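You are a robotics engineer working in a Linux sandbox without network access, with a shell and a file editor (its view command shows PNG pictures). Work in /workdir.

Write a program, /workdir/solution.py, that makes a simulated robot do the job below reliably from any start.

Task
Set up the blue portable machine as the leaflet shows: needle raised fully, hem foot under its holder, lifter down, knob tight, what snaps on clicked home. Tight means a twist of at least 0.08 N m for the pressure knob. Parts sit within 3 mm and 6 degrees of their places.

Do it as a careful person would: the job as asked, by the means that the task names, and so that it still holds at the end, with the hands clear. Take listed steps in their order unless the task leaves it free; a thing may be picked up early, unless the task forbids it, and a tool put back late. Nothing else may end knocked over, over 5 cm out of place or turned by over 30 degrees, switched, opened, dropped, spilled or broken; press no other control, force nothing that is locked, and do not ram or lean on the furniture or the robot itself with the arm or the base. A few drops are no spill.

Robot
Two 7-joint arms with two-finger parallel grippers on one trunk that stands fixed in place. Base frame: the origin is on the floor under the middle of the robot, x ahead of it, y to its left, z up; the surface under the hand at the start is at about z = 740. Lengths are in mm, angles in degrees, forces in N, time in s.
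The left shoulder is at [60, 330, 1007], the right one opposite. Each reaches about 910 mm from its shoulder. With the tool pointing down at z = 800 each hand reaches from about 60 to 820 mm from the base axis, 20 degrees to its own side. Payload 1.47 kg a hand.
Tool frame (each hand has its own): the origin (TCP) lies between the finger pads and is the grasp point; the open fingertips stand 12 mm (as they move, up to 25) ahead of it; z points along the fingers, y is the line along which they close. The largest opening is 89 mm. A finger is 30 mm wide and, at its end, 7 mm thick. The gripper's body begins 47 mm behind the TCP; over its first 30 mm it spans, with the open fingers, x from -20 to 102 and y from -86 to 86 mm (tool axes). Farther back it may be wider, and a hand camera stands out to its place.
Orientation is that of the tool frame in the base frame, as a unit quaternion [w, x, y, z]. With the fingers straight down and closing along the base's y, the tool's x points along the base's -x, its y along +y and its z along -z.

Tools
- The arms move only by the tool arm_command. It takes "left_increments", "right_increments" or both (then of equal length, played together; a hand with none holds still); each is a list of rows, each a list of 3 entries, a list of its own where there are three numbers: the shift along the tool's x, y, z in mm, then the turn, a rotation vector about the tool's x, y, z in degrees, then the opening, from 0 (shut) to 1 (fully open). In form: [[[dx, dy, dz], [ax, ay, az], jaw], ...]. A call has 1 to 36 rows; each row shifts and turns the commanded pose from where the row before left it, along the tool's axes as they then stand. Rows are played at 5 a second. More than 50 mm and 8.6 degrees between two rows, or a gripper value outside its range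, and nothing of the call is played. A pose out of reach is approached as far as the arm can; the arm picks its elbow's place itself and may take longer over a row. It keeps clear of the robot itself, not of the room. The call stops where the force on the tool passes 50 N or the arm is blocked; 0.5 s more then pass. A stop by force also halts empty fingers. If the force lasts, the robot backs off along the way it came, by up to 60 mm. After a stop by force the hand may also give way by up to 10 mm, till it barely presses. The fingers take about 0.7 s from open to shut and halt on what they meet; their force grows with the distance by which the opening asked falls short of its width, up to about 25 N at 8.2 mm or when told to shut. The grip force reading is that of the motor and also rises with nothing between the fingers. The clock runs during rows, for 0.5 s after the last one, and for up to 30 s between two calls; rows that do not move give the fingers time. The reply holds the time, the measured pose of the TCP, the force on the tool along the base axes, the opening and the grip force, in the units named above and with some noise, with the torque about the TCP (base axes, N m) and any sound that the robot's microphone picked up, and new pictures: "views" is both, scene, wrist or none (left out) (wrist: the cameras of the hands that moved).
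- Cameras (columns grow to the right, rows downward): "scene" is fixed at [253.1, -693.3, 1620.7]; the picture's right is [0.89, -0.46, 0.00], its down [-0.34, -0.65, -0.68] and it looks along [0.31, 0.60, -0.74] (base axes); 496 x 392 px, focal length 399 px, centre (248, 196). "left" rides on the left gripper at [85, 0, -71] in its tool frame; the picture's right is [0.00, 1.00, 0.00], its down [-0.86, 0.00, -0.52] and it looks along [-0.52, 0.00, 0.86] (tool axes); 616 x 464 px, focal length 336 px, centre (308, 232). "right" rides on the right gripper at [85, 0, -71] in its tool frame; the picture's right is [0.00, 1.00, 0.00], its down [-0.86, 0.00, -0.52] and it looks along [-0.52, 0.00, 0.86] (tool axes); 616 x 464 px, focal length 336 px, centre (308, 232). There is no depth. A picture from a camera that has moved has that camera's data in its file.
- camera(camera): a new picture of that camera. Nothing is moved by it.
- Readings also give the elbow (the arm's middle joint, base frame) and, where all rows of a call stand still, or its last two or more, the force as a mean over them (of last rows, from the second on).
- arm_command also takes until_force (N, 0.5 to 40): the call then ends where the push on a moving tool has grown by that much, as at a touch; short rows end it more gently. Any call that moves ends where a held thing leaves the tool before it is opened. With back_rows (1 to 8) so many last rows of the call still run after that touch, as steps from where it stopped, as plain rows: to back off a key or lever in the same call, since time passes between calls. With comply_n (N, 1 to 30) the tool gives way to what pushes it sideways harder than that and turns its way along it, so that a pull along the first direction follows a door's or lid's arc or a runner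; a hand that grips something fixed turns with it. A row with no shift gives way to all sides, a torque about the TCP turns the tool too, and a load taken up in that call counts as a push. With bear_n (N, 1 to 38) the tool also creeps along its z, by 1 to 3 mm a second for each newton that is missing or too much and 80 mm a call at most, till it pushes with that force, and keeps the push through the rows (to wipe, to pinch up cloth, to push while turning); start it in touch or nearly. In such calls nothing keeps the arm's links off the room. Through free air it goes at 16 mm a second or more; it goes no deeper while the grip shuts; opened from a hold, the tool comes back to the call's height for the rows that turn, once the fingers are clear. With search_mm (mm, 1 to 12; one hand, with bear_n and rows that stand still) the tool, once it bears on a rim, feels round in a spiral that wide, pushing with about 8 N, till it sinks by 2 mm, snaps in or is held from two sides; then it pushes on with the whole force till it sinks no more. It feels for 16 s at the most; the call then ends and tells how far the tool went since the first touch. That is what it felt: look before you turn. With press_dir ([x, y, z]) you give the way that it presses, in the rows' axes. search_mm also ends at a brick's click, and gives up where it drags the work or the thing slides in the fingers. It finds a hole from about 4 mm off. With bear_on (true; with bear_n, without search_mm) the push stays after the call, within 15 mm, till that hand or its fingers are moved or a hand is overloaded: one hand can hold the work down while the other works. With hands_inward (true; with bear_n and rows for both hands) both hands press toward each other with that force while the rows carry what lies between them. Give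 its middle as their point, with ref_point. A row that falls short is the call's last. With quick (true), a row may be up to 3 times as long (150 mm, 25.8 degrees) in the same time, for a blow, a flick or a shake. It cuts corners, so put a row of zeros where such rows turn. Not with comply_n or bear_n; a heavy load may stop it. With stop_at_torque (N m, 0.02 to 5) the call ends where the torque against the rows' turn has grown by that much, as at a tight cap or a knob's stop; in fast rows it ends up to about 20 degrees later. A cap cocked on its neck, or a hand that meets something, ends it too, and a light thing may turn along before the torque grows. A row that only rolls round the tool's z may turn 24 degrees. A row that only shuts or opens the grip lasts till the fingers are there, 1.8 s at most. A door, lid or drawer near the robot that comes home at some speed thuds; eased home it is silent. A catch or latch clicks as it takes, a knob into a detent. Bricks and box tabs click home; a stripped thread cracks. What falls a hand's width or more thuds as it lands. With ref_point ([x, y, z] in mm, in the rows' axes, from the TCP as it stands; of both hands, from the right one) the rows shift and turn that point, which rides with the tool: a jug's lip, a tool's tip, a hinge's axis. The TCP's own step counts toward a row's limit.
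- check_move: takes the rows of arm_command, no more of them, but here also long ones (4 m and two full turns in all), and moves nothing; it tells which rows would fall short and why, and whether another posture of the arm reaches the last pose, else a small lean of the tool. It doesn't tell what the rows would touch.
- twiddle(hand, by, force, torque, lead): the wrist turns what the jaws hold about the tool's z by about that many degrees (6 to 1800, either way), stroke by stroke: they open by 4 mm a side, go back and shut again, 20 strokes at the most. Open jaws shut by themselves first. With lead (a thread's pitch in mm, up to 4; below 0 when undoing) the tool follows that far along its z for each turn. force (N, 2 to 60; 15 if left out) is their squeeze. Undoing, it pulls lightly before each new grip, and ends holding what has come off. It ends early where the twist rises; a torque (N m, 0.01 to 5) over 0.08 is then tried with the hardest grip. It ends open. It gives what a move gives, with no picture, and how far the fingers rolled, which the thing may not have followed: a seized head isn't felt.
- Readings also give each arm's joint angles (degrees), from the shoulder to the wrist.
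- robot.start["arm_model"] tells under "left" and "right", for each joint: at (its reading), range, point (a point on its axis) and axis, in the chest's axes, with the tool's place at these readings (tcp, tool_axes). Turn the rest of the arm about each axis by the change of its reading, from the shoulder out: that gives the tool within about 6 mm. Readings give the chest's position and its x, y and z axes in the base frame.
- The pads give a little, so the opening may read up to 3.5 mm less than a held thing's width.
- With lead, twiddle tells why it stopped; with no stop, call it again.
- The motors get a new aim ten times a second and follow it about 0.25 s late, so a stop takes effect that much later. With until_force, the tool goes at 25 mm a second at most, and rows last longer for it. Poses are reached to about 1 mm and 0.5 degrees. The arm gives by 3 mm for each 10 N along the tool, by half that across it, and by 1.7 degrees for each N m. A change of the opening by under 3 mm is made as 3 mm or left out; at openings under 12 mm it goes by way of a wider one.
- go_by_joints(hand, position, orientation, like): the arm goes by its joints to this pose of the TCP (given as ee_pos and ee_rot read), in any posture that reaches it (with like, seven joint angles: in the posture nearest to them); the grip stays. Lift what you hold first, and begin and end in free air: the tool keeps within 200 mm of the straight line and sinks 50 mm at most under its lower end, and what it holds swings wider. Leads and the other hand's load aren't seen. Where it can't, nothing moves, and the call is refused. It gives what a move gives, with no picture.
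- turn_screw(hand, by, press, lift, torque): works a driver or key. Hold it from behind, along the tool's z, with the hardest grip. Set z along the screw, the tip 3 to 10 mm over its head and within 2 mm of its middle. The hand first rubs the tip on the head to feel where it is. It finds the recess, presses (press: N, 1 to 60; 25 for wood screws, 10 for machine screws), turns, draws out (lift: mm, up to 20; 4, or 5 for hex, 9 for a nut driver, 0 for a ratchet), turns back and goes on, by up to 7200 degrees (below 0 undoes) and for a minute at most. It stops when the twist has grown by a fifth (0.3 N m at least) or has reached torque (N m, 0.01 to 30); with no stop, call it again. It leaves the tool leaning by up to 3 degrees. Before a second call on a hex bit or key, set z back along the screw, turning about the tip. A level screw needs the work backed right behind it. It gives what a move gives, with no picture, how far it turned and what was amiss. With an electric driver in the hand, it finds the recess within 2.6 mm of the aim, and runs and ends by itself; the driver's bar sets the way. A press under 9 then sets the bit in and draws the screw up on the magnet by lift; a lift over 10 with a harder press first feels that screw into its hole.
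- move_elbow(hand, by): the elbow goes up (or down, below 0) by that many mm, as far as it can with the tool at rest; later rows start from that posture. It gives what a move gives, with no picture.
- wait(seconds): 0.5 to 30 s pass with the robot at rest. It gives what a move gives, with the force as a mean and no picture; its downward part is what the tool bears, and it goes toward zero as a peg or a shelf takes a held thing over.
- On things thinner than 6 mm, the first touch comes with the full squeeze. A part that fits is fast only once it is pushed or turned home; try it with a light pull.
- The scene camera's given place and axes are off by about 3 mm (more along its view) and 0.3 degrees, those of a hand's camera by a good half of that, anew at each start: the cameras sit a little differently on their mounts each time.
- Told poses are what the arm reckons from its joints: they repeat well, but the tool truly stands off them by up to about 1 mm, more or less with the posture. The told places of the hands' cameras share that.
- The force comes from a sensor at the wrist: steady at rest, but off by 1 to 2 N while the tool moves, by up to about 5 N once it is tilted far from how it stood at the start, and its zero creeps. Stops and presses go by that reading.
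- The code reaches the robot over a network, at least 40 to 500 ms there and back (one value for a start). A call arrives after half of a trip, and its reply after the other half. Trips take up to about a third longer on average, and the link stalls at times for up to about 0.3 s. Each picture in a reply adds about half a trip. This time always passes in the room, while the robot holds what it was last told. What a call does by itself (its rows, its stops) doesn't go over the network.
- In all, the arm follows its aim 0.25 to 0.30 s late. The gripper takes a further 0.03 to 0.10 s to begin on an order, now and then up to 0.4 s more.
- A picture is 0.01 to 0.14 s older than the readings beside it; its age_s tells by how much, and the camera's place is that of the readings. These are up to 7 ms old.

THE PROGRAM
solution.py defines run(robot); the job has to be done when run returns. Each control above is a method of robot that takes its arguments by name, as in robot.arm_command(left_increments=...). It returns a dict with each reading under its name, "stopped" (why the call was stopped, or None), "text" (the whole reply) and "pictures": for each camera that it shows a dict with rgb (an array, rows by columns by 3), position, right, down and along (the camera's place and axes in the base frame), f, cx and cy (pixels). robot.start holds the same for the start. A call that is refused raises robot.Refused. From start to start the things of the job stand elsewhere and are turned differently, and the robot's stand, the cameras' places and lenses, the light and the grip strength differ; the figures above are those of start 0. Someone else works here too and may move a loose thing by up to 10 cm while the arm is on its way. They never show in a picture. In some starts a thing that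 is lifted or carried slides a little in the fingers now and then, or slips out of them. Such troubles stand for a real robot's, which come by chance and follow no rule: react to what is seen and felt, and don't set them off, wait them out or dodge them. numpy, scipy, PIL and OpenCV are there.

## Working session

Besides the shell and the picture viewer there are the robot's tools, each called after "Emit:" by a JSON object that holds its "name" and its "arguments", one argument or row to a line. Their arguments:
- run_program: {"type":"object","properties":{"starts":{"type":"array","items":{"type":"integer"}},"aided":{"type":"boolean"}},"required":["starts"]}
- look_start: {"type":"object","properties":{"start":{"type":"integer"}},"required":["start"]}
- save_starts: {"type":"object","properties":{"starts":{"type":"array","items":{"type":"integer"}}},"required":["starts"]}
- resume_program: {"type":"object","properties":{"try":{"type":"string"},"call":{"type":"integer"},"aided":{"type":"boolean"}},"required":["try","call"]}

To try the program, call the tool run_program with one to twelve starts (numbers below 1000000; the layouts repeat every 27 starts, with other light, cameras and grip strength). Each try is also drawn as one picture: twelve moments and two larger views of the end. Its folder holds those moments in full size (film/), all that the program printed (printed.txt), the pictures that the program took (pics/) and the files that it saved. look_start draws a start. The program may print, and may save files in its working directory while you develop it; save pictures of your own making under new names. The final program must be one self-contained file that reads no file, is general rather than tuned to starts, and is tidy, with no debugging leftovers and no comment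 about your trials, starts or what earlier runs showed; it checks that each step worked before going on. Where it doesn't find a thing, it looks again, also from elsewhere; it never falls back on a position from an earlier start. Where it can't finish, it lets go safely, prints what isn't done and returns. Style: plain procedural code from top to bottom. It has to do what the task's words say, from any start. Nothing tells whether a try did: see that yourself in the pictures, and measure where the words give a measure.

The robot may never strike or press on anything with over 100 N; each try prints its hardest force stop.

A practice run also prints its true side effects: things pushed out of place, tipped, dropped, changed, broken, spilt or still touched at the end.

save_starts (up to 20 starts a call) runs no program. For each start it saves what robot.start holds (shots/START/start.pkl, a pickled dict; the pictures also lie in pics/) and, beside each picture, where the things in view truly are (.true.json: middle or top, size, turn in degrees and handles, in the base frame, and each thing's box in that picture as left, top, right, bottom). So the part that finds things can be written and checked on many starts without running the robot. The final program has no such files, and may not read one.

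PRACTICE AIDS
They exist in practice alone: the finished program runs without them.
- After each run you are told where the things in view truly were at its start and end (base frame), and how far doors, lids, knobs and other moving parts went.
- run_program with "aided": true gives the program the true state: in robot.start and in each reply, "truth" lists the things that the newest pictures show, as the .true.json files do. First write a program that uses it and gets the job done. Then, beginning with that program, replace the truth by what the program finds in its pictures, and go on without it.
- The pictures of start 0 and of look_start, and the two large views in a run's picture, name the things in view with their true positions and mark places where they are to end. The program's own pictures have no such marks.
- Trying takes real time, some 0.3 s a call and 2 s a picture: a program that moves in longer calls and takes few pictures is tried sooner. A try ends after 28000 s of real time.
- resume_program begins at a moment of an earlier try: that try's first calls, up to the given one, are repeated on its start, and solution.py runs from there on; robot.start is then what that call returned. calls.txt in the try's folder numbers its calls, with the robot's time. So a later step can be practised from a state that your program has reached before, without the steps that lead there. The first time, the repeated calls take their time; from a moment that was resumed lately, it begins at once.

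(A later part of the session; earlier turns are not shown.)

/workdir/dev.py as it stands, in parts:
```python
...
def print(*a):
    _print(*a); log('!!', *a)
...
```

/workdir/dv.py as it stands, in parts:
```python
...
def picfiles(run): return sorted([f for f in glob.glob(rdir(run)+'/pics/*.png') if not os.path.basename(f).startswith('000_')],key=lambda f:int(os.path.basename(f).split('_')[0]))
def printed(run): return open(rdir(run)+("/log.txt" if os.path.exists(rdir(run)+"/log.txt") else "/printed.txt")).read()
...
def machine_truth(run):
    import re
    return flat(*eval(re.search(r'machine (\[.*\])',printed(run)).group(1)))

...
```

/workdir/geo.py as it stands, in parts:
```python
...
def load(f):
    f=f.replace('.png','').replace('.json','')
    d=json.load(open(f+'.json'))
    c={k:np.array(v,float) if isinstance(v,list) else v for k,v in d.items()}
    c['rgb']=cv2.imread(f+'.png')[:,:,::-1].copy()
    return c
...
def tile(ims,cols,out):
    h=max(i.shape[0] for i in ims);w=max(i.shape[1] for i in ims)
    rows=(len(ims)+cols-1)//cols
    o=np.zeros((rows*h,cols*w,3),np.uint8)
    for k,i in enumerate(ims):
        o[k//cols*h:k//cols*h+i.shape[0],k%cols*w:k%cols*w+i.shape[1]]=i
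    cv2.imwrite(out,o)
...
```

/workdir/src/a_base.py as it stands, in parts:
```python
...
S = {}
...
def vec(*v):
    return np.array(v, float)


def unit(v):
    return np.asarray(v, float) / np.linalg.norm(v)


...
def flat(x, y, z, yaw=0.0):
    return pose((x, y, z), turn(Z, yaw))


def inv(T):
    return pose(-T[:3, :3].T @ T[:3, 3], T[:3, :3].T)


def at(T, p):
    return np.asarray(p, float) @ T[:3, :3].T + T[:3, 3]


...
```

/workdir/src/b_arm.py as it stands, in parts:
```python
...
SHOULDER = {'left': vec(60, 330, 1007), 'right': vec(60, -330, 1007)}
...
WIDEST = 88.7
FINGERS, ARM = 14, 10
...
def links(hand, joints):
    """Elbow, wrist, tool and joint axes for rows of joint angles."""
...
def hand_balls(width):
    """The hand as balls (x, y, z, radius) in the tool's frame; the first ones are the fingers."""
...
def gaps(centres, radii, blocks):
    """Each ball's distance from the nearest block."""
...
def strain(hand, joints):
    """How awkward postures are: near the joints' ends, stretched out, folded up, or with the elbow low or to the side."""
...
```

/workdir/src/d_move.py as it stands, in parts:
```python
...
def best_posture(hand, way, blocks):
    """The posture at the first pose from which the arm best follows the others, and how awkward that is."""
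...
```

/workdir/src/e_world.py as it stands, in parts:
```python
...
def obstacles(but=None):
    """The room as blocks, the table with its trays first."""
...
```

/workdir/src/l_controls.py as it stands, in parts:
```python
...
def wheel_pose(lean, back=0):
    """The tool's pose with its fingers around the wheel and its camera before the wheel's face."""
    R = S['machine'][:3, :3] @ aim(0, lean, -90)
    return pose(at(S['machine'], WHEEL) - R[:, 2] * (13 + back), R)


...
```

View /workdir/tmp/m.png

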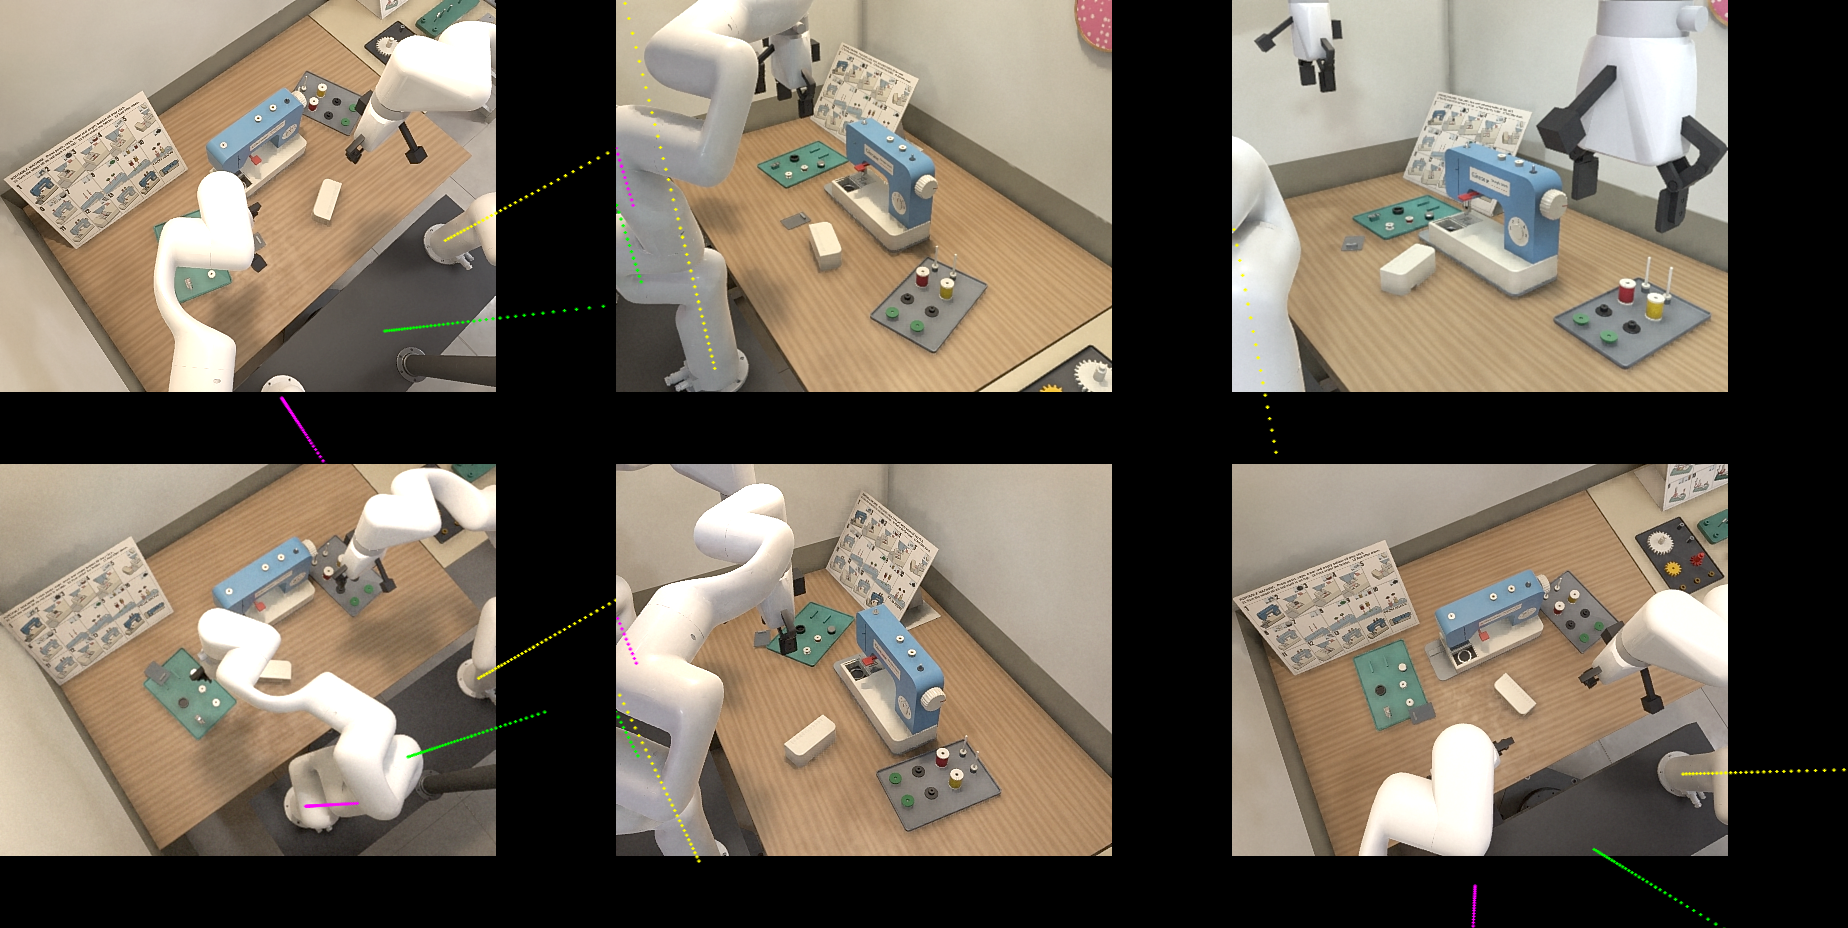

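```bash
cd /workdir && cat > solution.py <<'E'
def run(robot):
    print(robot.start['text'])
    robot.camera(camera='scene')
    robot.camera(camera='right')
    robot.camera(camera='left')
E
```

```text
(no output)
```

Emit:
{"name": "resume_program", "arguments": {
  "try": "014_start7",
  "call": 37
}}

```text
start 7: the program ran to its end; ended at 59 s after 3 calls; force stops 0; side effects: portable foot is still touched; picture: runs/015_start7/film.png
truly, at the start (base frame, mm): bobbin case middle [533.0, 311.0, 750.0], turned -109.0 degrees; wound bobbin middle [501.0, 248.0, 750.0], turned -109.0 degrees; bed extension middle [390.0, -143.0, 765.0], turned -151.0 degrees; rolled hem foot middle [462.0, 336.0, 758.0], turned -109.0 degrees; spool felt middle [555.0, -400.0, 754.0], turned -70.0 degrees; cotton reel middle [673.0, -358.0, 765.0], turned -70.0 degrees; spool felt middle [577.0, -462.0, 754.0], turned -70.0 degrees; cotton reel middle [694.0, -419.0, 765.0], turned -70.0 degrees; hook cover middle [437.0, 117.0, 746.0], turned -99.0 degrees; unwound bobbin middle [444.0, 267.0, 750.0], turned -109.0 degrees; pressure knob middle [545.0, 215.0, 752.0], turned -109.0 degrees; spool post middle [729.0, -338.0, 784.0], turned -70.0 degrees; spool cap middle [613.0, -379.0, 751.0], turned -70.0 degrees; spool post middle [746.0, -385.0, 784.0], turned -70.0 degrees; spool cap middle [635.0, -441.0, 751.0], turned -70.0 degrees; foot lifter middle [611.0, -27.0, 890.0], turned to 0.1 degrees (shut 0.0, open 50.0)
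truly, at the end (base frame, mm): bobbin case middle [533.0, 311.0, 750.0], turned -109.0 degrees; wound bobbin middle [501.0, 248.0, 750.0], turned -109.0 degrees; bed extension middle [390.0, -143.0, 765.0], turned -151.0 degrees; rolled hem foot middle [303.0, 62.0, 927.0], turned 32.0 degrees; spool felt middle [555.0, -400.0, 754.0], turned -70.0 degrees; cotton reel middle [673.0, -358.0, 765.0], turned -70.0 degrees; spool felt middle [577.0, -462.0, 754.0], turned -70.0 degrees; cotton reel middle [694.0, -419.0, 765.0], turned -70.0 degrees; hook cover middle [437.0, 117.0, 746.0], turned -99.0 degrees; unwound bobbin middle [444.0, 267.0, 750.0], turned -109.0 degrees; pressure knob middle [545.0, 215.0, 752.0], turned -109.0 degrees; spool post middle [729.0, -338.0, 784.0], turned -70.0 degrees; spool cap middle [613.0, -379.0, 751.0], turned -70.0 degrees; spool post middle [746.0, -385.0, 784.0], turned -70.0 degrees; spool cap middle [635.0, -441.0, 751.0], turned -70.0 degrees; balance wheel middle [648.0, -239.0, 926.0], turned to -0.0 degrees (shut 0.0, open 200.0)
truly, parts that move: foot lifter turns from 0 (shut) to 50 (open) degrees: 0.1 at the start, 0.1 to 0.1 on the way, 0.1 at the end; balance wheel turns from 0 (shut) to 200 (open) degrees: -0 at the start, -0 to -0 on the way, -0 at the end
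clock: 58.8
left_ee_pos: [295.2, 74.5, 952.9]
left_ee_rot: [0.185, 0.813, -0.441, 0.332]
left_ft_force: [0.4, -1.2, -0.2]
left_ft_torque: [0.12, 0.03, 0.04]
left_grip_width: 14.4
left_grasp_force: 28.2
left_joint angles: [54.2, -51.3, -11.5, 179.5, 8.6, 7.6, -21.7]
left_elbow: [-46.0, 495.9, 1230.0]
right_ee_pos: [439.7, -313.8, 1130.0]
right_ee_rot: [0.0, 0.964, -0.002, 0.266]
right_ft_force: [-0.6, -0.3, 0.1]
right_ft_torque: [0.05, -0.03, 0.02]
right_grip_width: 88.8
right_grasp_force: 0.0
right_joint angles: [5.9, -42.6, -1.8, 138.0, -4.3, 53.9, 6.0]
right_elbow: [-98.9, -348.0, 1257.9]
the left forearm leant on something, up to 14 N
chest position: [-0.1, -0.2, 1006.9]
chest axes: [[1.0, 0.0, 0.0001], [0.0, 1.0, 0.0003], [-0.0001, -0.0003, 1.0]]
stops so far: 1
stopped (left hand): the arm was blocked (forearm on something outside); the commanded pose is now the measured one
```

```bash
cd /workdir && cat > tmp/t.py <<'E'
import sys; sys.path.insert(0,'/workdir')
from dv import *
q=vec(54.2, -51.3, -11.5, 179.5, 8.6, 7.6, -21.7)
a=links('left',q); print({k:a[k] for k in ('elbow','wrist','p')}, np.linalg.norm(a['wrist']-SHOULDER['left']))
print(strain('left',q[None]))
fs=sorted(glob.glob('runs/015_start7/pics/*.png'));print(fs)
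tile([cv2.imread(f) for f in fs[-3:]],3,'tmp/m.png')
E
python3 tmp/t.py
```

```text
{'elbow': array([[ -46.45,  495.5 , 1230.35]]), 'wrist': array([[ 151.45,  248.53, 1078.18]]), 'p': array([[295.26,  74.96, 952.17]])} 141.66060151947383
[1622.1]
['runs/015_start7/pics/048_scene.png', 'runs/015_start7/pics/049_right.png', 'runs/015_start7/pics/050_left.png']
```

View /workdir/tmp/m.png

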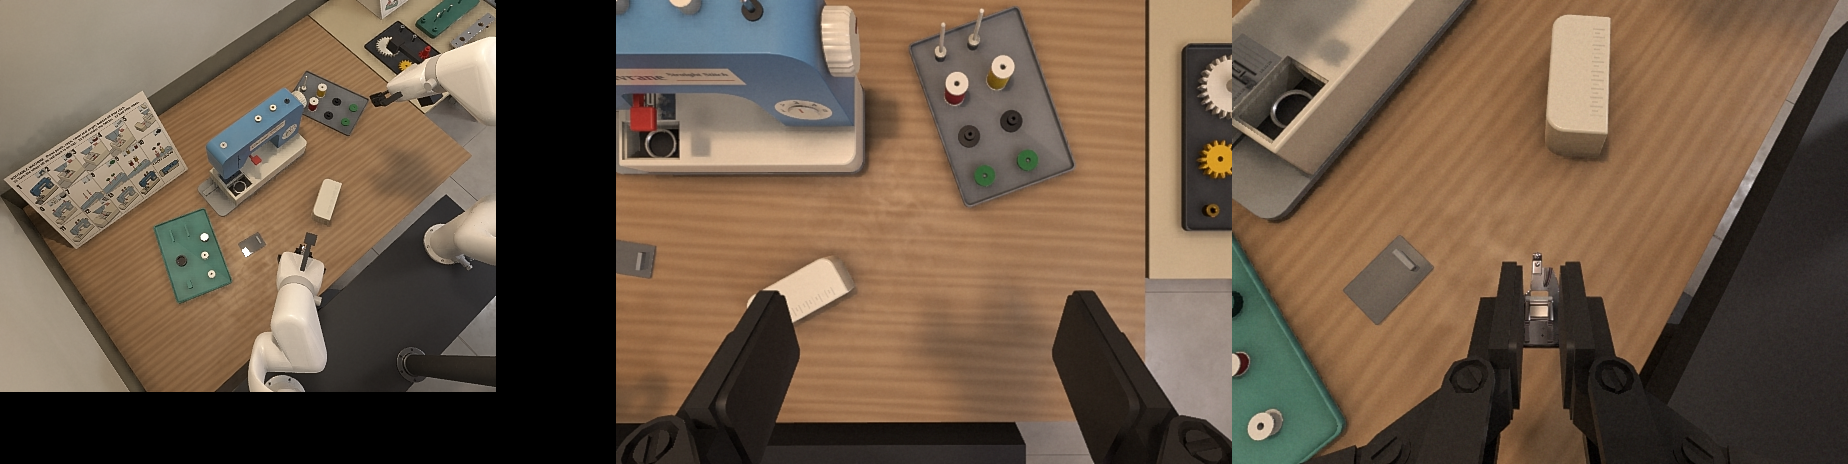

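```bash
cd /workdir && cat > tmp/t.py <<'E'
import sys; sys.path.insert(0,'/workdir')
from dv import *
S.update(pickle.load(open('runs/014_start7/state_0016.pkl','rb')))
blocks=obstacles()
for lean in range(-15,36,10):
    way=[wheel_pose(lean, 55), wheel_pose(lean), wheel_pose(lean + 50), wheel_pose(lean + 100)]
    balls=hand_balls(WIDEST)
    c=np.array([at(T,balls[:,:3]) for T in way])
    g=np.array([gaps(c[:,FINGERS:],balls[FINGERS:,3],[b]) for b in blocks])
    k=np.unravel_index(g.argmin(),g.shape)
    print(lean,g.min(),k,balls[FINGERS+k[2]],best_posture('right',way,blocks))
print(len(balls)); print(balls)
E
python3 tmp/t.py; grep -v '^  #' runs/014_start12/log.txt | cut -c1-220; ls runs/014_start12/*.pkl
```

```text
-15 5.008524329298169 (np.int64(5), np.int64(3), np.int64(0)) [ -7.    54.35 -29.95  11.  ] (array([  6.2 ,  52.86,   2.24,  32.08,   0.28, 109.94,  98.  ]), np.float64(1670.073545405696))
-5 5.000000000000028 (np.int64(5), np.int64(3), np.int64(0)) [ -7.    54.35 -29.95  11.  ] (array([-140.4 ,  -39.7 ,  127.93,   69.21,   29.71,   89.56,   82.  ]), np.float64(1101.3187600515498))
5 5.000000000000028 (np.int64(5), np.int64(3), np.int64(0)) [ -7.    54.35 -29.95  11.  ] (array([11.13, 17.95, -3.37, 90.8 ,  0.36, 66.33, 98.  ]), np.float64(1149.3626598276662))
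15 -4.490086959963364 (np.int64(22), np.int64(3), np.int64(20)) [   0.    0. -245.   52.] (array([  23.3 ,   46.72,  -37.28,   49.29, -152.8 ,  -75.49,  -94.  ]), np.float64(1134.7641982259893))
25 -23.98272057856991 (np.int64(0), np.int64(3), np.int64(20)) [   0.    0. -245.   52.] (array([-26.2 ,  39.37,  65.17,  80.77, 127.22, -63.1 , -46.  ]), np.float64(1055.6535325371535))
35 -58.43354954612926 (np.int64(0), np.int64(3), np.int64(20)) [   0.    0. -245.   52.] (array([-25.98,  21.29,  52.78,  98.98, 134.71, -41.28, -42.  ]), np.float64(1069.0691101146447))
35
[[ -11.     48.35    8.05    4.  ]
 [ -11.    -48.35    8.05    4.  ]
 [   0.     48.35    8.05    4.  ]
 [   0.    -48.35    8.05    4.  ]
 [  11.     48.35    8.05    4.  ]
 [  11.    -48.35    8.05    4.  ]
 [  -9.     50.35   -1.95    6.  ]
 [  -9.    -50.35   -1.95    6.  ]
 [  -9.     50.35  -13.95    6.  ]
 [  -9.    -50.35  -13.95    6.  ]
 [   9.     50.35   -1.95    6.  ]
 [   9.    -50.35   -1.95    6.  ]
 [   9.     50.35  -13.95    6.  ]
 [   9.    -50.35  -13.95    6.  ]
 [  -7.     54.35  -29.95   11.  ]
 [  -7.    -54.35  -29.95   11.  ]
 [   7.     54.35  -29.95   11.  ]
 [   7.    -54.35  -29.95   11.  ]
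 [   0.     70.35  -43.95   17.  ]
 [   0.    -70.35  -43.95   17.  ]
 [   0.     74.35  -59.95   17.  ]
 [   0.    -74.35  -59.95   17.  ]
 [   0.     28.    -75.     29.  ]
 [   0.    -28.    -75.     29.  ]
 [   0.     18.   -115.     39.  ]
 [   0.    -18.   -115.     39.  ]
 [ -42.    -18.    -93.     17.  ]
 [ -42.    -18.   -112.     17.  ]
 [ -42.     18.    -93.     17.  ]
 [ -42.     18.   -112.     17.  ]
 [  87.      0.    -81.     24.  ]
 [  58.      0.   -108.     18.  ]
 [   0.      0.   -160.     44.  ]
 [   0.      0.   -205.     48.  ]
 [   0.      0.   -245.     52.  ]]
mount left [0.7717230901750536, 0.303200184819202, 0.9946904090208173, -0.04694557667549044, 0.057007680903369704, 0.06433804292147183]
cast left [-0.07132436752319338, 0.07105919241905212, 0.09942339360713959]
mount right [0.7590146498741698, -0.772371894057823, 1.0307585624609081, -0.02317801764205177, 0.05477759729556494, 0.03422629386318203]
cast right [-0.07255894362926485, 0.06252273440361023, 0.3181171119213104]
begin_at a place to look from 0.0s ('right', 'cost 77', 'head 0 lean 31', [39.0, 8.0, 4.0, 89.0, -24.0, 61.0, 51.0])
machine [593.46, 35.05, 740.0, -0.02]
notice 5.1s bobbin(593,216,744|0 0.99 ) extension(447,-30,740|-156 0.97) bobbin(533,214,743|0 0.97 ) foot(524,284,756|0 0.75) felt(601,-369,749|0 0.74) case(600,285,743|0 0.71) knob(645,200,744|0 0.66) cap(792,-376,744|0
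begin_at a place to look from 0.0s ('left', 'cost 64', 'head 0 lean 31', [48.0, -17.0, 7.0, 140.0, -34.0, 43.0, 77.0])
notice 3.1s bobbin(532,215,745|0 0.99 ) bobbin(592,217,744|0 0.96 red) extension(446,-28,740|-156 0.95) cover(424,199,740|-33 0.81)
===== fit hook cover call 15 t 25 cpu 9
travel refused
begin_at the hook cover 0.5s ('right', 'cost 153', 'head -33 lean 52', [69.0, 50.0, 7.0, 76.0, -56.0, 83.0, 130.0])
notice 1.2s bobbin(532,214,745|0 0.99 )
!! Trying again: the hook cover is not where it was seen
begin_at a place to look from 0.1s ('left', 'cost 59', 'head 0 lean 31', [2.0, -20.0, 2.0, 148.0, -4.0, 21.0, 7.0])
notice 3.1s bobbin(593,218,745|0 0.91 red) bobbin(533,216,746|0 0.91 ) foot(524,286,760|1 0.79) cover(423,199,738|-32 0.73) case(599,288,748|0 0.72) knob(645,204,744|0 0.67)
begin_at the hook cover 0.2s ('right', 'cost 163', 'head -32 lean 52', [75.0, 50.0, -2.0, 75.0, -49.0, 80.0, 126.0])
notice 1.0s bobbin(532,214,744|0 0.99 )
!! Trying again: the hook cover is not where it was seen
begin_at a place to look from 0.1s ('left', 'cost 59', 'head 0 lean 31', [2.0, -20.0, 2.0, 148.0, -4.0, 21.0, 7.0])
notice 3.0s bobbin(533,216,746|0 0.93 ) bobbin(593,218,745|0 0.89 red) case(599,289,749|0 0.75) foot(523,286,758|2 0.73) cover(423,199,738|-32 0.73) knob(645,203,744|0 0.66)
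begin_at the hook cover 0.2s ('right', 'cost 162', 'head -32 lean 52', [74.0, 50.0, -2.0, 75.0, -49.0, 80.0, 126.0])
notice 1.1s bobbin(532,214,744|0 0.99 )
!! Trying again: the hook cover is not where it was seen
begin_at a place to look from 0.1s ('left', 'cost 59', 'head 0 lean 31', [1.0, -20.0, 2.0, 148.0, -4.0, 21.0, 7.0])
notice 3.2s bobbin(592,218,746|0 0.96 red) bobbin(533,216,746|0 0.95 ) foot(524,286,758|2 0.73) cover(423,199,738|-32 0.73) case(599,289,748|0 0.72) knob(645,203,744|0 0.67)
begin_at the hook cover 0.2s ('right', 'cost 163', 'head -32 lean 51', [74.0, 49.0, -2.0, 76.0, -49.0, 79.0, 126.0])
notice 1.1s bobbin(532,214,744|0 0.99 )
!! Trying again: the hook cover is not where it was seen
begin_at a place to look from 0.1s ('left', 'cost 59', 'head 0 lean 31', [1.0, -20.0, 2.0, 148.0, -4.0, 21.0, 6.0])
notice 3.3s bobbin(592,219,746|0 0.94 red) bobbin(533,217,747|0 0.90 ) foot(524,286,759|2 0.76) cover(423,199,738|-32 0.73) case(599,289,749|0 0.72) knob(645,203,744|0 0.68)
begin_at the hook cover 0.2s ('right', 'cost 162', 'head -32 lean 52', [74.0, 50.0, -2.0, 75.0, -49.0, 79.0, 126.0])
notice 1.0s bobbin(532,214,744|0 0.99 )
!! Trying again: the hook cover is not where it was seen
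begin_at a place to look from 0.1s ('left', 'cost 59', 'head 0 lean 31', [1.0, -20.0, 2.0, 148.0, -4.0, 21.0, 6.0])
notice 3.2s bobbin(593,218,745|0 0.92 red) bobbin(533,216,746|0 0.87 ) foot(524,286,760|2 0.76) cover(423,199,738|-32 0.73) case(599,289,748|0 0.71) knob(645,203,744|0 0.67)
begin_at the hook cover 0.2s ('right', 'cost 164', 'head -32 lean 52', [74.0, 50.0, -2.0, 75.0, -49.0, 80.0, 126.0])
notice 1.1s bobbin(532,214,744|0 1.00 )
!! Not done: hook cover the hook cover is not where it was seen
===== fit bed extension call 78 t 139 cpu 34
begin_at the bed extension 0.1s ('right', 'cost 416', 'head 23 lean 25', [42.0, -13.0, -2.0, 149.0, -20.0, 21.0, 33.0])
notice 1.0s extension(445,-29,739|-156 0.95)
locate extension [ 445.7  -29.4  740.     0.    -0.  -156.2] 0.95 
locate extension [ 445.7  -29.4  740.     0.    -0.  -156.2] 0.89 
begin_at a place to look from 0.0s ('right', 'cost 68', 'head 0 lean 24', [49.0, 2.0, 4.0, 112.0, -25.0, 53.0, 66.0])
held moved [ 0.   0.1 -0.6 -0.  -0.1 -0. ] 0.83
begin_at a bare place on the table 0.0s ('right', 'cost 50', 'head 119 lean 25', [1.0, -4.0, 15.0, 147.0, 35.0, 49.0, -130.0])
held moved [ 0.2 -0.1 -0.5  0.   0.2 -0.1] 0.77
begin_at the bed extension 0.1s ('right', 'cost 86', 'head -59 lean 39', [44.0, -1.0, 16.0, 134.0, -35.0, 74.0, 138.0])
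notice 1.0s extension(374,-165,741|-59 0.96)
locate extension [ 374.6 -165.7  740.    -0.    -0.   -59.9] 0.89 
locate extension [ 374.5 -165.9  740.    -0.    -0.   -59.9] 0.88 
begin_at the place of the bed extension 0.5s ('right', 'cost 67', 'head 0 lean 39', [44.0, 30.0, 7.0, 102.0, -63.0, 37.0, 98.0])
held moved [-0.5  0.2 -0.2 -0.1  0.1 -0. ] 0.87
marks [-0.  -0.4  0.5 -0.2] 0.79 M [593.2  34.8 740.5] -0.17
held moved [ 0.  0.  0. -0.  0. -0.] 0.87
lowered to -0.6564300405626682
begin_at the side of the extension 0.0s no arm reaches the side of the extension
!! Trying again: no arm reaches the side of the extension
begin_at a place to look from 0.6s ('left', 'cost 59', 'head 0 lean 31', [1.0, -20.0, 2.0, 148.0, -4.0, 21.0, 7.0])
notice 3.6s bobbin(593,219,745|0 0.92 red) bobbin(533,217,746|0 0.87 ) case(599,289,750|0 0.77) cover(423,199,738|-32 0.74) foot(524,287,759|2 0.73) knob(645,204,743|0 0.68)
begin_at a place to look from 0.0s ('right', 'cost 62', 'head 0 lean 31', [-0.0, -12.0, -3.0, 141.0, 4.0, 20.0, -7.0])
notice 3.2s cap(661,-368,748|0 0.89) felt(600,-366,749|0 0.88) cap(659,-432,747|0 0.88) reel(721,-434,747|0 0.83 yellow) reel(723,-370,748|0 0.82 red) felt(598,-431,748|0 0.79)
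begin_at a place to look from 0.0s ('left', 'cost 64', 'head 0 lean 31', [48.0, -17.0, 6.0, 141.0, -35.0, 43.0, 77.0])
notice 3.5s bobbin(592,217,745|0 0.97 red) bobbin(532,215,744|0 0.94 ) cover(423,199,740|-33 0.81)
begin_at a place to look from 0.0s ('left', 'cost 92', 'head 0 lean 39', [33.0, 21.0, -5.0, 84.0, -25.0, 42.0, 43.0])
notice 2.2s extension(623,127,740|0 0.62)
begin_at the bed extension 0.3s no arm reaches the bed extension
!! Trying again: no arm reaches the bed extension
begin_at the bed extension 0.3s no arm reaches the bed extension
!! Trying again: no arm reaches the bed extension
begin_at the bed extension 0.3s no arm reaches the bed extension
!! Trying again: no arm reaches the bed extension
begin_at the bed extension 0.3s no arm reaches the bed extension
!! Trying again: no arm reaches the bed extension
begin_at the bed extension 0.3s no arm reaches the bed extension
!! Not done: bed extension no arm reaches the bed extension
runs/014_start12/state_0015.pkl
runs/014_start12/state_0078.pkl
```

```bash
cd /workdir && cut -c1-250 runs/014_start15/log.txt | sed -n 20,135p
```

```text
  #13 t25 r [ 439.7 -313.9 1129.7] F [-0.7  0.3  0.2] tz -0.03 w 88.9 travel 
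  #14 t27 l [516.  455.9 975.2] F [-0.1 -0.3  0.2] tz 0.00 w 88.9 travel 
begin_at a place to look from 0.0s ('left', 'cost 62', 'head 0 lean 31', [-15.0, -16.0, -2.0, 144.0, 21.0, 24.0, -34.0])
  #15 t28 l [516.  455.9 975.5] F [-0.1 -0.5  0.5] tz 0.01 w 88.9  
  #16 P3 picture left w 88.9
notice 3.0s bobbin(515,389,745|0 0.92 red) bobbin(456,378,745|0 0.91 ) case(513,459,749|0 0.81) foot(437,446,756|11 0.80) cover(638,476,742|-71 0.75) extension(443,190,740|-128 0.67) knob(569,382,744|0 0.56)
===== fit hem foot call 16 t 28 cpu 8
  #17 t36 l [389.9 436.6 839.8] F [-0.1 -0.3  0.4] tz 0.01 w 88.9 travel 
begin_at the hem foot 0.2s ('left', 'cost 436', 'head 11 lean 25', [-36.0, -5.0, 7.0, 145.0, -152.0, -17.0, 138.0])
  #18 t37 l [390.1 436.7 839.6] F [ 0.2 -0.5  0. ] tz 0.01 w 26.5  
  #19 t38 l [390.1 436.7 839.6] F [ 0.1 -0.6  0.7] tz 0.01 w 26.5  
  #20 P4 picture left w 26.5
notice 1.8s bobbin(456,378,744|0 0.99 ) bobbin(514,390,745|0 0.97 red) case(513,460,742|0 0.93) foot(437,447,757|10 0.79)
locate foot [437.7 447.1 756.   -0.    0.   11. ] 0.85 
  #21 t42 l [448.7 449.  802.2] F [ 0.3 -0.4  0.8] tz 0.01 w 26.5  
  #22 t43 l [448.5 449.1 802.2] F [ 0.2 -0.6  0.2] tz 0.01 w 26.5  
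  #23 P5 picture left w 26.5
locate foot [437.7 446.9 756.    0.   -0.   10.5] 0.68 
  #24 t44 l [448.3 448.9 802.2] F [-0.1 -0.4  0.1] tz -0.01 w 26.5  
  #25 t46 l [447.6 448.1 784.3] F [-0.1 -0.3  0.4] tz 0.01 w 26.5 until_force=6 
  #26 t47 l [448.2 449.4 784.5] F [-0.2 -0.4  0.2] tz 0.00 w 26.5  
  #27 t48 l [448.1 449.4 784.5] F [ 0.  -0.2  0.2] tz 0.01 w 26.5  
  #28 t49 l [447.7 448.3 784.4] F [ 0.2 -0.2  0.2] tz 0.01 w 26.5  
  #29 t50 l [447.7 448.3 784.4] F [ 0.2 -0.4  0.4] tz 0.01 w 14.4  
  #30 t52 l [448.1 448.9 804.3] F [-0.3 -0.3  0.2] tz 0.01 w 14.4  
  #31 t53 l [447.7 449.3 829.7] F [ 0.  -0.2  0.3] tz 0.00 w 14.4  
  #32 t55 l [361.3 423.1 869.4] F [-0.1 -0.5  0.3] tz 0.01 w 14.4 travel 
  #33 t56 l [ 453.5  507.3 1068.3] F [ 0.  -0.5  1.1] tz 0.02 w 14.4  
travel refused
  #34 t58 l [ 441.4  407.3 1043.9] F [-0.3 -0.9  1. ] tz 0.01 w 14.4 travel 
  #35 t61 l [ 463.1  203.9 1276.5] F [0.1 0.1 0.5] tz -0.04 w 14.4  
travel refused
  #36 t63 l [ 463.6  204.4 1317. ] F [0.1 0.1 0.9] tz -0.05 w 14.4 travel 
travel refused
  #37 t65 l [ 463.8  204.9 1119.8] F [-0.1 -0.2  0.8] tz -0.04 w 14.4 travel 
  #38 t68 l [ 437.7  217.5 1018. ] F [ 0.1 -0.4  0. ] tz 0.01 w 14.4  
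begin_at a place to look from 0.6s ('left', 'cost 72', 'head -29 lean 24', [14.0, -34.0, 0.0, 147.0, 10.0, 43.0, -22.0])
  #39 t69 l [ 437.8  217.8 1018. ] F [-0.2 -0.4  0.2] tz 0.00 w 14.4  
  #40 P6 picture left w 14.4
held moved [-0.4 -0.3 -0.4 -0.  -0.1  0.3] 0.75
  #41 t72 l [470.4 -21.6 808.2] F [ 0.  -0.1  0.2] tz 0.00 w 14.4 travel 
begin_at a bare place on the table 0.1s ('left', 'cost 9', 'head -40 lean 24', [41.0, 18.0, -0.0, 134.0, -1.0, 3.0, 1.0])
  #42 t73 l [470.6 -21.3 808.6] F [ 0.1 -0.4  0.2] tz 0.00 w 14.4  
  #43 P7 picture left w 14.4
held moved [ 0.   0.1  0.2 -0.   0.  -0.1] 0.64
  #44 t74 l [470.8 -21.9 777.1] F [ 0.  -0.1  0.2] tz 0.00 w 14.4  
  #45 t76 l [470.5 -21.9 769.2] F [-0.1 -0.3  0.7] tz 0.01 w 14.4 until_force=4 stopped in row 4 (left hand): the force on the tool changed by as much as was asked; the commanded pose now lies on the row's line, as far along as the tool got
  #46 t77 l [470.4 -21.9 769.3] F [ 0.2 -0.3  0.4] tz 0.01 w 21.1  
  #47 t79 l [470.1 -21.4 788.9] F [-0.2 -0.3 -0.3] tz 0.00 w 21.1  
  #48 t80 l [425.7  16.3 823. ] F [ 0.4 -0.4  0.1] tz 0.01 w 21.1 travel 
begin_at the hem foot 0.1s ('left', 'cost 401', 'head -40 lean 24', [41.0, 8.0, -1.0, 147.0, -2.0, 0.0, 2.0])
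  #49 t82 l [425.8  16.2 823. ] F [ 0.3 -0.1  0.1] tz 0.01 w 27.3  
  #50 t82 l [425.8  16.2 823. ] F [ 0.2 -0.1  0.1] tz 0.01 w 27.3  
  #51 P8 picture left w 27.3
notice 2.1s foot(462,-14,743|-40 0.83)
locate foot [462.7 -14.8 740.   -0.   -0.  -40.1] 0.94 
  #52 t86 l [470.4 -21.4 785.3] F [-0.1 -0.4  0.2] tz 0.00 w 27.3  
  #53 t87 l [470.3 -21.3 785.5] F [-0.2 -0.1  0.2] tz 0.01 w 27.3  
  #54 P9 picture left w 27.3
locate foot [462.8 -14.9 740.    0.    0.  -40.6] 0.70 
  #55 t89 l [471.  -22.5 785.6] F [ 0.4 -0.4  0. ] tz 0.01 w 27.3  
  #56 t90 l [471.9 -21.2 769.7] F [-0.2 -0.4  0. ] tz 0.01 w 27.3 until_force=6 
  #57 t91 l [471.2 -22.1 769.8] F [ 0.1 -0.3  0. ] tz -0.00 w 27.3  
  #58 t92 l [470.6 -21.7 769.4] F [ 0.1 -0.4  0.3] tz 0.01 w 27.3  
  #59 t94 l [470.7 -21.5 769.3] F [-0.1  0.1 -0.1] tz -0.00 w 27.3  
  #60 t95 l [470.7 -21.5 769.6] F [-0.3  0.   1. ] tz 0.01 w 10.9  
  #61 t97 l [470.7 -21.6 789.3] F [ 0.3 -0.3 -0.1] tz -0.00 w 10.9  
  #62 t98 l [470.3 -21.6 814.6] F [-0.3 -0.4 -0.1] tz 0.01 w 10.9  
  #63 t100 l [ 436.1  218.3 1017.7] F [ 0.  -0.6 -0.2] tz -0.00 w 10.9 travel 
begin_at a place to look from 0.0s ('left', 'cost 67', 'head -29 lean 24', [14.0, -34.0, -0.0, 148.0, 10.0, 43.0, -22.0])
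  #64 t101 l [ 436.2  218.  1017.5] F [ 0.  -0.1 -0.2] tz 0.01 w 10.9  
  #65 P10 picture left w 10.9
held moved [-0.5  0.7 -0.2  0.  -0.1  0.4] 0.67
  #66 t103 l [470.6 -22.  809.6] F [-0.1  0.2 -0.5] tz 0.02 w 10.9 travel 
begin_at a bare place on the table 0.1s ('left', 'cost 9', 'head -40 lean 24', [42.0, 18.0, -1.0, 134.0, 2.0, 3.0, -1.0])
  #67 t104 l [470.9 -21.9 809.7] F [-0.1 -0.2 -0.2] tz -0.00 w 10.9  
  #68 P11 picture left w 10.9
held moved [0.1 0.2 0.2 0.  0.  0.7] 0.73
  #69 t106 l [469.7 -22.5 777.6] F [-0.3 -0.5 -0.1] tz 0.01 w 10.9  
  #70 t107 l [469.8 -22.5 769.6] F [ 0.1 -0.2  0.2] tz 0.01 w 10.9 until_force=4 stopped in row 4 (left hand): the force on the tool changed by as much as was asked; the commanded pose now lies on the row's line, as far along as the tool got
  #71 t109 l [469.8 -22.5 769.6] F [-0.1  0.   0.1] tz 0.01 w 21.1  
  #72 t110 l [469.9 -22.5 789.9] F [-0.1 -0.1 -0.1] tz -0.00 w 21.1  
  #73 t111 l [425.   16.5 822.5] F [ 0.  -0.2 -0.2] tz 0.01 w 21.1 travel 
begin_at the hem foot 0.1s ('left', 'cost 401', 'head -39 lean 24', [44.0, 8.0, -3.0, 147.0, -0.0, 0.0, 1.0])
  #74 t113 l [425.2  16.2 822.5] F [-0.2 -0.4 -0.2] tz 0.00 w 26.1  
  #75 t114 l [425.2  16.2 822.5] F [ 0.1 -0.3 -0.1] tz 0.01 w 26.1  
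  #76 P12 picture left w 26.1
notice 1.9s foot(463,-13,742|-39 0.78)
locate foot [463.6 -13.8 740.   -0.   -0.  -39.9] 0.90 
  #77 t118 l [471.8 -21.1 785.8] F [-0.2 -0.3  0.1] tz 0.01 w 26.1  
  #78 t119 l [471.7 -21.1 786. ] F [0.  0.1 0. ] tz -0.00 w 26.1  
  #79 P13 picture left w 26.1
locate foot [463.8 -13.7 740.    0.    0.  -39.1] 0.71 
  #80 t120 l [472.7 -19.7 787.1] F [-0.2  0.   0.2] tz 0.00 w 26.1  
  #81 t121 l [471.6 -20.9 769. ] F [-0.5  0.4  1.8] tz -0.01 w 26.1 until_force=6 
  #82 t122 l [472.  -20.1 768.9] F [ 0.1 -0.2  0.1] tz -0.00 w 26.1  
  #83 t124 l [471.8 -20.  768.9] F [-0.1  0.1  0.3] tz 0.00 w 26.1  
  #84 t125 l [471.9 -20.1 769.9] F [ 0.1 -0.1  0. ] tz 0.00 w 26.1  
  #85 t126 l [471.9 -20.2 770.3] F [ 0.4 -0.1  0.9] tz 0.01 w 10.9  
  #86 t128 l [471.5 -20.6 789.8] F [ 0.4 -0.3 -0.4] tz 0.00 w 10.9  
  #87 t129 l [472.3 -21.3 814.7] F [-0.2  0.2 -0.1] tz 0.01 w 10.9  
  #88 t131 l [ 432.9  219.2 1018. ] F [-0.1 -0.1  0.2] tz -0.00 w 10.9 travel 
begin_at a place to look from 0.0s ('left', 'cost 67', 'head -29 lean 25', [14.0, -35.0, -1.0, 149.0, 9.0, 43.0, -22.0])
  #89 t132 l [ 432.5  219.2 1017.5] F [ 0.1 -0.1  0.3] tz -0.00 w 10.9  
  #90 P14 picture left w 10.9
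held moved [-0.4  1.1 -0.3 -0.  -0.1 -0.1] 0.60
  #91 t136 l [348.2 113.6 810.8] F [ 0.5 -0.1  0.3] tz 0.01 w 10.9 travel 
begin_at a bare place on the table 0.0s ('left', 'cost 16', 'head 60 lean 25', [39.0, 2.0, 9.0, 144.0, -34.0, 47.0, 134.0])
  #92 t137 l [348.3 113.9 810.9] F [ 0.5 -0.2  0.5] tz 0.01 w 10.9  
  #93 P15 picture left w 10.9
held moved [-0.3  0.3 -0.3 -0.  -0.1  0. ] 0.73
  #94 t139 l [349.  114.5 778.6] F [ 0.4 -0.4  0.1] tz -0.00 w 10.9  
  #95 t140 l [349.4 114.  770.3] F [ 0.3 -0.4  0.3] tz 0.01 w 10.9 until_force=4 stopped in row 4 (left hand): the force on the tool changed by as much as was asked; the commanded pose now lies on the row's line, as far along as the tool got
  #96 t142 l [349.4 114.  770.2] F [ 0.5 -0.3  0.7] tz 0.01 w 20.7  
  #97 t143 l [349.3 114.  790.3] F [ 0.3 -0.3  0.7] tz 0.01 w 20.7  
  #98 t144 l [319.3  63.9 823. ] F [ 0.2 -0.3  0. ] tz 0.00 w 20.7 travel 
```

```bash
cd /workdir && cut -c1-250 runs/014_start15/log.txt | grep -n -i -B8 -A3 '50 N\|passed\|blocked' | head -50; ls runs/ | tr '\n' ' '; for r in 014_start6 014_start15; do ls runs/$r/pics/*.png | wc -l; done
```

```text
661-locate foot [462.5 -14.8 740.    0.    0.  -38.7] 0.83 
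662-  #490 t693 l [470.5 -22.  785.5] F [-0.7 -0.8 -1.3] tz 0.02 w 26.9  
663-  #491 t694 l [470.4 -21.9 785.6] F [-0.9 -0.6 -1.3] tz 0.02 w 26.9  
664-  #492 P81 picture left w 26.9
665-locate foot [462.7 -14.8 740.   -0.    0.  -37.9] 0.71 
666-  #493 t696 l [470.9 -21.1 785.7] F [-0.4 -0.6 -0.9] tz 0.02 w 26.9  
667-  #494 t697 l [470.9 -21.1 770.4] F [-0.5 -0.6 -1.1] tz 0.02 w 26.9 until_force=6 
668-  #495 t698 l [470.9 -21.4 769.2] F [-0.5 -0.6 -0.7] tz 0.02 w 26.9  
669:  #496 t700 l [470.7 -21.4 770.5] F [-0.5 -0.4 -0.5] tz 0.02 w 10.9  stopped in row 2 (left hand): the force on the tool passed its limit at 50 N (the readings are from after the stop)
670-  #497 t701 l [470.7 -21.3 790.1] F [-0.5 -0.6 -1.3] tz 0.03 w 10.9  
671-  #498 t703 l [470.9 -21.4 815.4] F [-0.4  0.  -0.9] tz 0.02 w 10.9  
672-  #499 t705 l [ 433.5  219.1 1018.1] F [-0.3 -0.7 -0.9] tz 0.02 w 10.9 travel 
002_start1 003_start0 004_start0 005_start0 006_start0 007_start0 008_start0 009_start0 010_start0 011_start0 012_start0 013_start1 013_start13 013_start14 013_start15 013_start17 013_start2 013_start3 013_start5 013_start8 013_start9 014_start12 014_start13 014_start15 014_start2 014_start6 014_start7 015_start7 13
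110
```

```bash
cd /workdir && cat > tmp/t.py <<'E'
import sys; sys.path.insert(0,'/workdir')
from dv import *
import re
# all pictures whose camera is near and in front of the holder
out=[]
for d in sorted(glob.glob('runs/0*')):
    name='%d.%d'%(int(d[5:8]),int(d.split('start')[1]))
    try: M=machine_truth(name)
    except Exception as e: continue
    for k,f in enumerate(picfiles(name)):
        if 'scene' in f: continue
        j=json.load(open(f[:-4]+'.json'))
        e=at(inv(M),j['position']); t=at(M,(50,0,75))-j['position']
        if np.linalg.norm(t)<220 and unit(t)@j['along']>0.75 and e[2]<200: out.append((name,k,e.round(),round(np.linalg.norm(t))))
for o in out: print(o)
E
python3 tmp/t.py
```

```text
('14.12', 22, array([ 30.,  87., 199.]), 153)
```

```bash
cd /workdir && grep -v '^  #' runs/014_start6/log.txt | cut -c1-200 | sed -n 8,40p; cat > tmp/t.py <<'E'
import sys; sys.path.insert(0,'/workdir')
from dv import *
out=[]
M0=flat(643,85,740,0)
print(open('runs/012_start0/printed.txt').read()[:600])
for d in sorted(glob.glob('runs/0*start0')):
    name='%d.%d'%(int(d[5:8]),int(d.split('start')[1]))
    for k,f in enumerate(picfiles(name)):
        if 'scene' in f: continue
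        j=json.load(open(f[:-4]+'.json'))
        out.append((name,k,np.round(j['position']),np.round(j['along'],1)))
for o in out:
    if o[2][2]<960 and o[3][0]>0.3: print(o)
E
python3 tmp/t.py
```

```text
begin_at a place to look from 0.0s ('left', 'cost 64', 'head 0 lean 31', [48.0, -18.0, 7.0, 141.0, -35.0, 43.0, 78.0])
notice 3.1s bobbin(562,252,745|0 1.00 red) bobbin(504,244,744|0 0.99 ) extension(425,-125,739|-105 0.96) cover(420,33,741|92 0.88)
begin_at a place to look from 0.0s ('left', 'cost 61', 'head 0 lean 31', [2.0, -20.0, 2.0, 148.0, -3.0, 21.0, 6.0])
notice 3.1s bobbin(504,245,744|0 0.99 ) bobbin(563,253,746|0 0.98 red) case(563,323,747|0 0.90) cover(420,34,740|92 0.70) foot(488,314,759|7 0.69) knob(616,243,744|0 0.59)
===== fit bobbin case call 18 t 34 cpu 12
begin_at the bobbin case 0.3s ('right', 'cost 47', 'head 52 lean 51', [53.0, 50.0, -1.0, 98.0, -2.0, -20.0, 2.0])
notice 0.6s case(564,325,742|0 0.92) knob(617,245,743|0 0.70) bobbin(504,246,744|0 0.60 )
locate case [564.3 325.3 744.   -0.    0.   -0. ] 0.92 
locate case [564.3 325.6 744.   -0.    0.   -0. ] 0.87 
begin_at the place of the bobbin case 0.3s ('right', 'cost 81', 'head 0 lean 52', [75.0, 42.0, -19.0, 104.0, 102.0, -34.0, -49.0])
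held moved [ 0.9 -0.1 -0.7  0.   0.   0. ] 0.89
marks [ 0.3 -0.9  0.2  0.2] 0.81 M [593.1  35.  740.2] 0.08
held moved [-0.1 -0.  -0.3  0.   0.   0. ] 0.86
lowered to -0.7172941535909558
!! Traceback (most recent call last):
  File "solution.py", line 1689, in only
    try: persist(fit, steps[name]) if name in steps else persist(globals()[name])
         ~~~~~~~^^^^^^^^^^^^^^^^^^
  File "solution.py", line 1681, in persist
    return _persist(action, *what)
  File "solution.py", line 1567, in persist
    return action(*what)
  File "solution.py", line 1560, in fit
    step['fit'](hand, step)
    ~~~~~~~~~~~^^^^^^^^^^^^
  File "solution.py", line 1328, in put_on
    note_fitted(step, inspect(hand, step, P))
                      ~~~~~~~^^^^^^^^^^^^^^^
  File "solution.py", line 1652, in g
    try: r = f(*a, **k)
             ~^^^^^^^^^
  File "solution.py", line 1302, in inspect
    Q, share = fit_part([masked(pic, S['machine'], BODY[:1] * (P[2, 3] < TABLE + 100))], shape, P, (2, 2, 2, 1, 1, twist), (6, 4, 2.5, 1.5))
mount left [1.8, 0.04, -0.17, -0.025, 0.083, -0.035]
mount right [2.25, -0.8, -2.97, 0.016, 0.1, 0.107]
  #1 t688 l [ 700.1   40.1 1020.8] F [ 1.  -1.3 -0.7] T [0.18 0.08 0.1  0.  ] w 34.4 
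  #2 t691 l [ 699.9   39.8 1015.1] F [ 0.8 -1.8 -0.3] T [ 0.24  0.09  0.13 -0.  ] w 34.4 
  #3 t692 l [ 699.9   40.2 1015.1] F [ 0.3 -0.5 -0.2] T [0.26 0.07 0.1  0.03] w 25.7 
  #4 t696 l [ 698.9   38.5 1014.6] F [ 0.3  0.9 -0.4] T [ 0.19  0.05 -0.03  0.03] w 25.7 
turned -89.53831102364134 0.03451659556872196
  #5 t697 l [ 699.    37.8 1015.3] F [ 0.7 -1.6 -0.7] T [ 0.16  0.08 -0.01  0.  ] w 34.4 
  #6 t70
('3.0', 8, array([736., 377., 944.]), array([ 0.9,  0. , -0.5]))
('3.0', 9, array([736., 247., 943.]), array([ 0.9,  0. , -0.5]))
('4.0', 0, array([480.,  35., 920.]), array([ 0.9,  0. , -0.5]))
('4.0', 1, array([490.,  35., 859.]), array([ 1. , -0. , -0.2]))
('4.0', 2, array([524., -38., 905.]), array([ 0.8,  0.4, -0.5]))
('4.0', 3, array([519.,  31., 934.]), array([ 0.7, -0. , -0.8]))
('4.0', 4, array([534., 124., 906.]), array([ 0.8, -0.4, -0.5]))
('4.0', 5, array([590., 182., 914.]), array([ 0.5, -0.6, -0.6]))
('4.0', 6, array([590., 182., 913.]), array([ 0.5, -0.6, -0.6]))
('4.0', 25, array([ 546., -391.,  948.]), array([ 0.5, -0. , -0.9]))
('4.0', 26, array([ 592., -414.,  854.]), array([ 0.8,  0.4, -0.4]))
('4.0', 27, array([ 486., -470.,  837.]), array([ 0.8,  0.3, -0.6]))
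('4.0', 28, array([308., -81., 935.]), array([ 0.5,  0. , -0.9]))
('5.0', 8, array([574., 181., 823.]), array([ 0.4,  0.8, -0.5]))
('5.0', 9, array([599., 179., 822.]), array([ 0.7,  0.6, -0.5]))
('5.0', 12, array([372., -23., 949.]), array([ 0.9, -0.5, -0.2]))
('5.0', 14, array([372., -23., 949.]), array([ 0.9, -0.5, -0.2]))
('5.0', 16, array([372., -23., 949.]), array([ 0.9, -0.5, -0.2]))
('5.0', 25, array([503.,  36., 850.]), array([ 1. ,  0. , -0.2]))
('5.0', 26, array([505., -31., 853.]), array([ 0.9,  0.3, -0.2]))
('5.0', 27, array([512., 118., 852.]), array([ 0.9, -0.4, -0.2]))
('5.0', 28, array([613., 168., 927.]), array([ 0.4, -0.7, -0.6]))
('9.0', 2, array([624., 290., 925.]), array([ 0.4,  0. , -0.9]))
('9.0', 3, array([621., 330., 914.]), array([ 0.4, -0. , -0.9]))
('9.0', 4, array([622., 330., 951.]), array([ 0.4, -0. , -0.9]))
('9.0', 5, array([628.,  -2., 953.]), array([ 0.4, -0. , -0.9]))
('9.0', 6, array([628.,  35., 952.]), array([ 0.4, -0. , -0.9]))
('9.0', 8, array([637., 220., 923.]), array([ 0.4,  0. , -0.9]))
('9.0', 9, array([638., 260., 913.]), array([ 0.4,  0. , -0.9]))
('9.0', 10, array([638., 261., 952.]), array([ 0.4, -0. , -0.9]))
('9.0', 11, array([628.,  -2., 953.]), array([ 0.4, -0. , -0.9]))
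('9.0', 12, array([628.,  37., 952.]), array([ 0.4, -0. , -0.9]))
('11.0', 15, array([ 620., -334.,  954.]), array([ 0.8,  0.5, -0.3]))
('11.0', 16, array([ 616., -334.,  940.]), array([ 0.8,  0.5, -0.1]))
('11.0', 17, array([ 615., -334.,  927.]), array([ 0.9,  0.5, -0. ]))
('11.0', 18, array([ 615., -333.,  911.]), array([0.8, 0.5, 0.2]))
('11.0', 19, array([ 557., -334.,  901.]), array([0.8, 0.5, 0.2]))
('12.0', 5, array([ 620., -335.,  954.]), array([ 0.8,  0.5, -0.3]))
('12.0', 6, array([ 616., -334.,  940.]), array([ 0.8,  0.5, -0.1]))
('12.0', 7, array([ 614., -334.,  926.]), array([0.9, 0.5, 0. ]))
('12.0', 8, array([ 616., -334.,  911.]), array([0.8, 0.5, 0.1]))
('12.0', 9, array([ 557., -333.,  903.]), array([0.8, 0.5, 0.2]))
```

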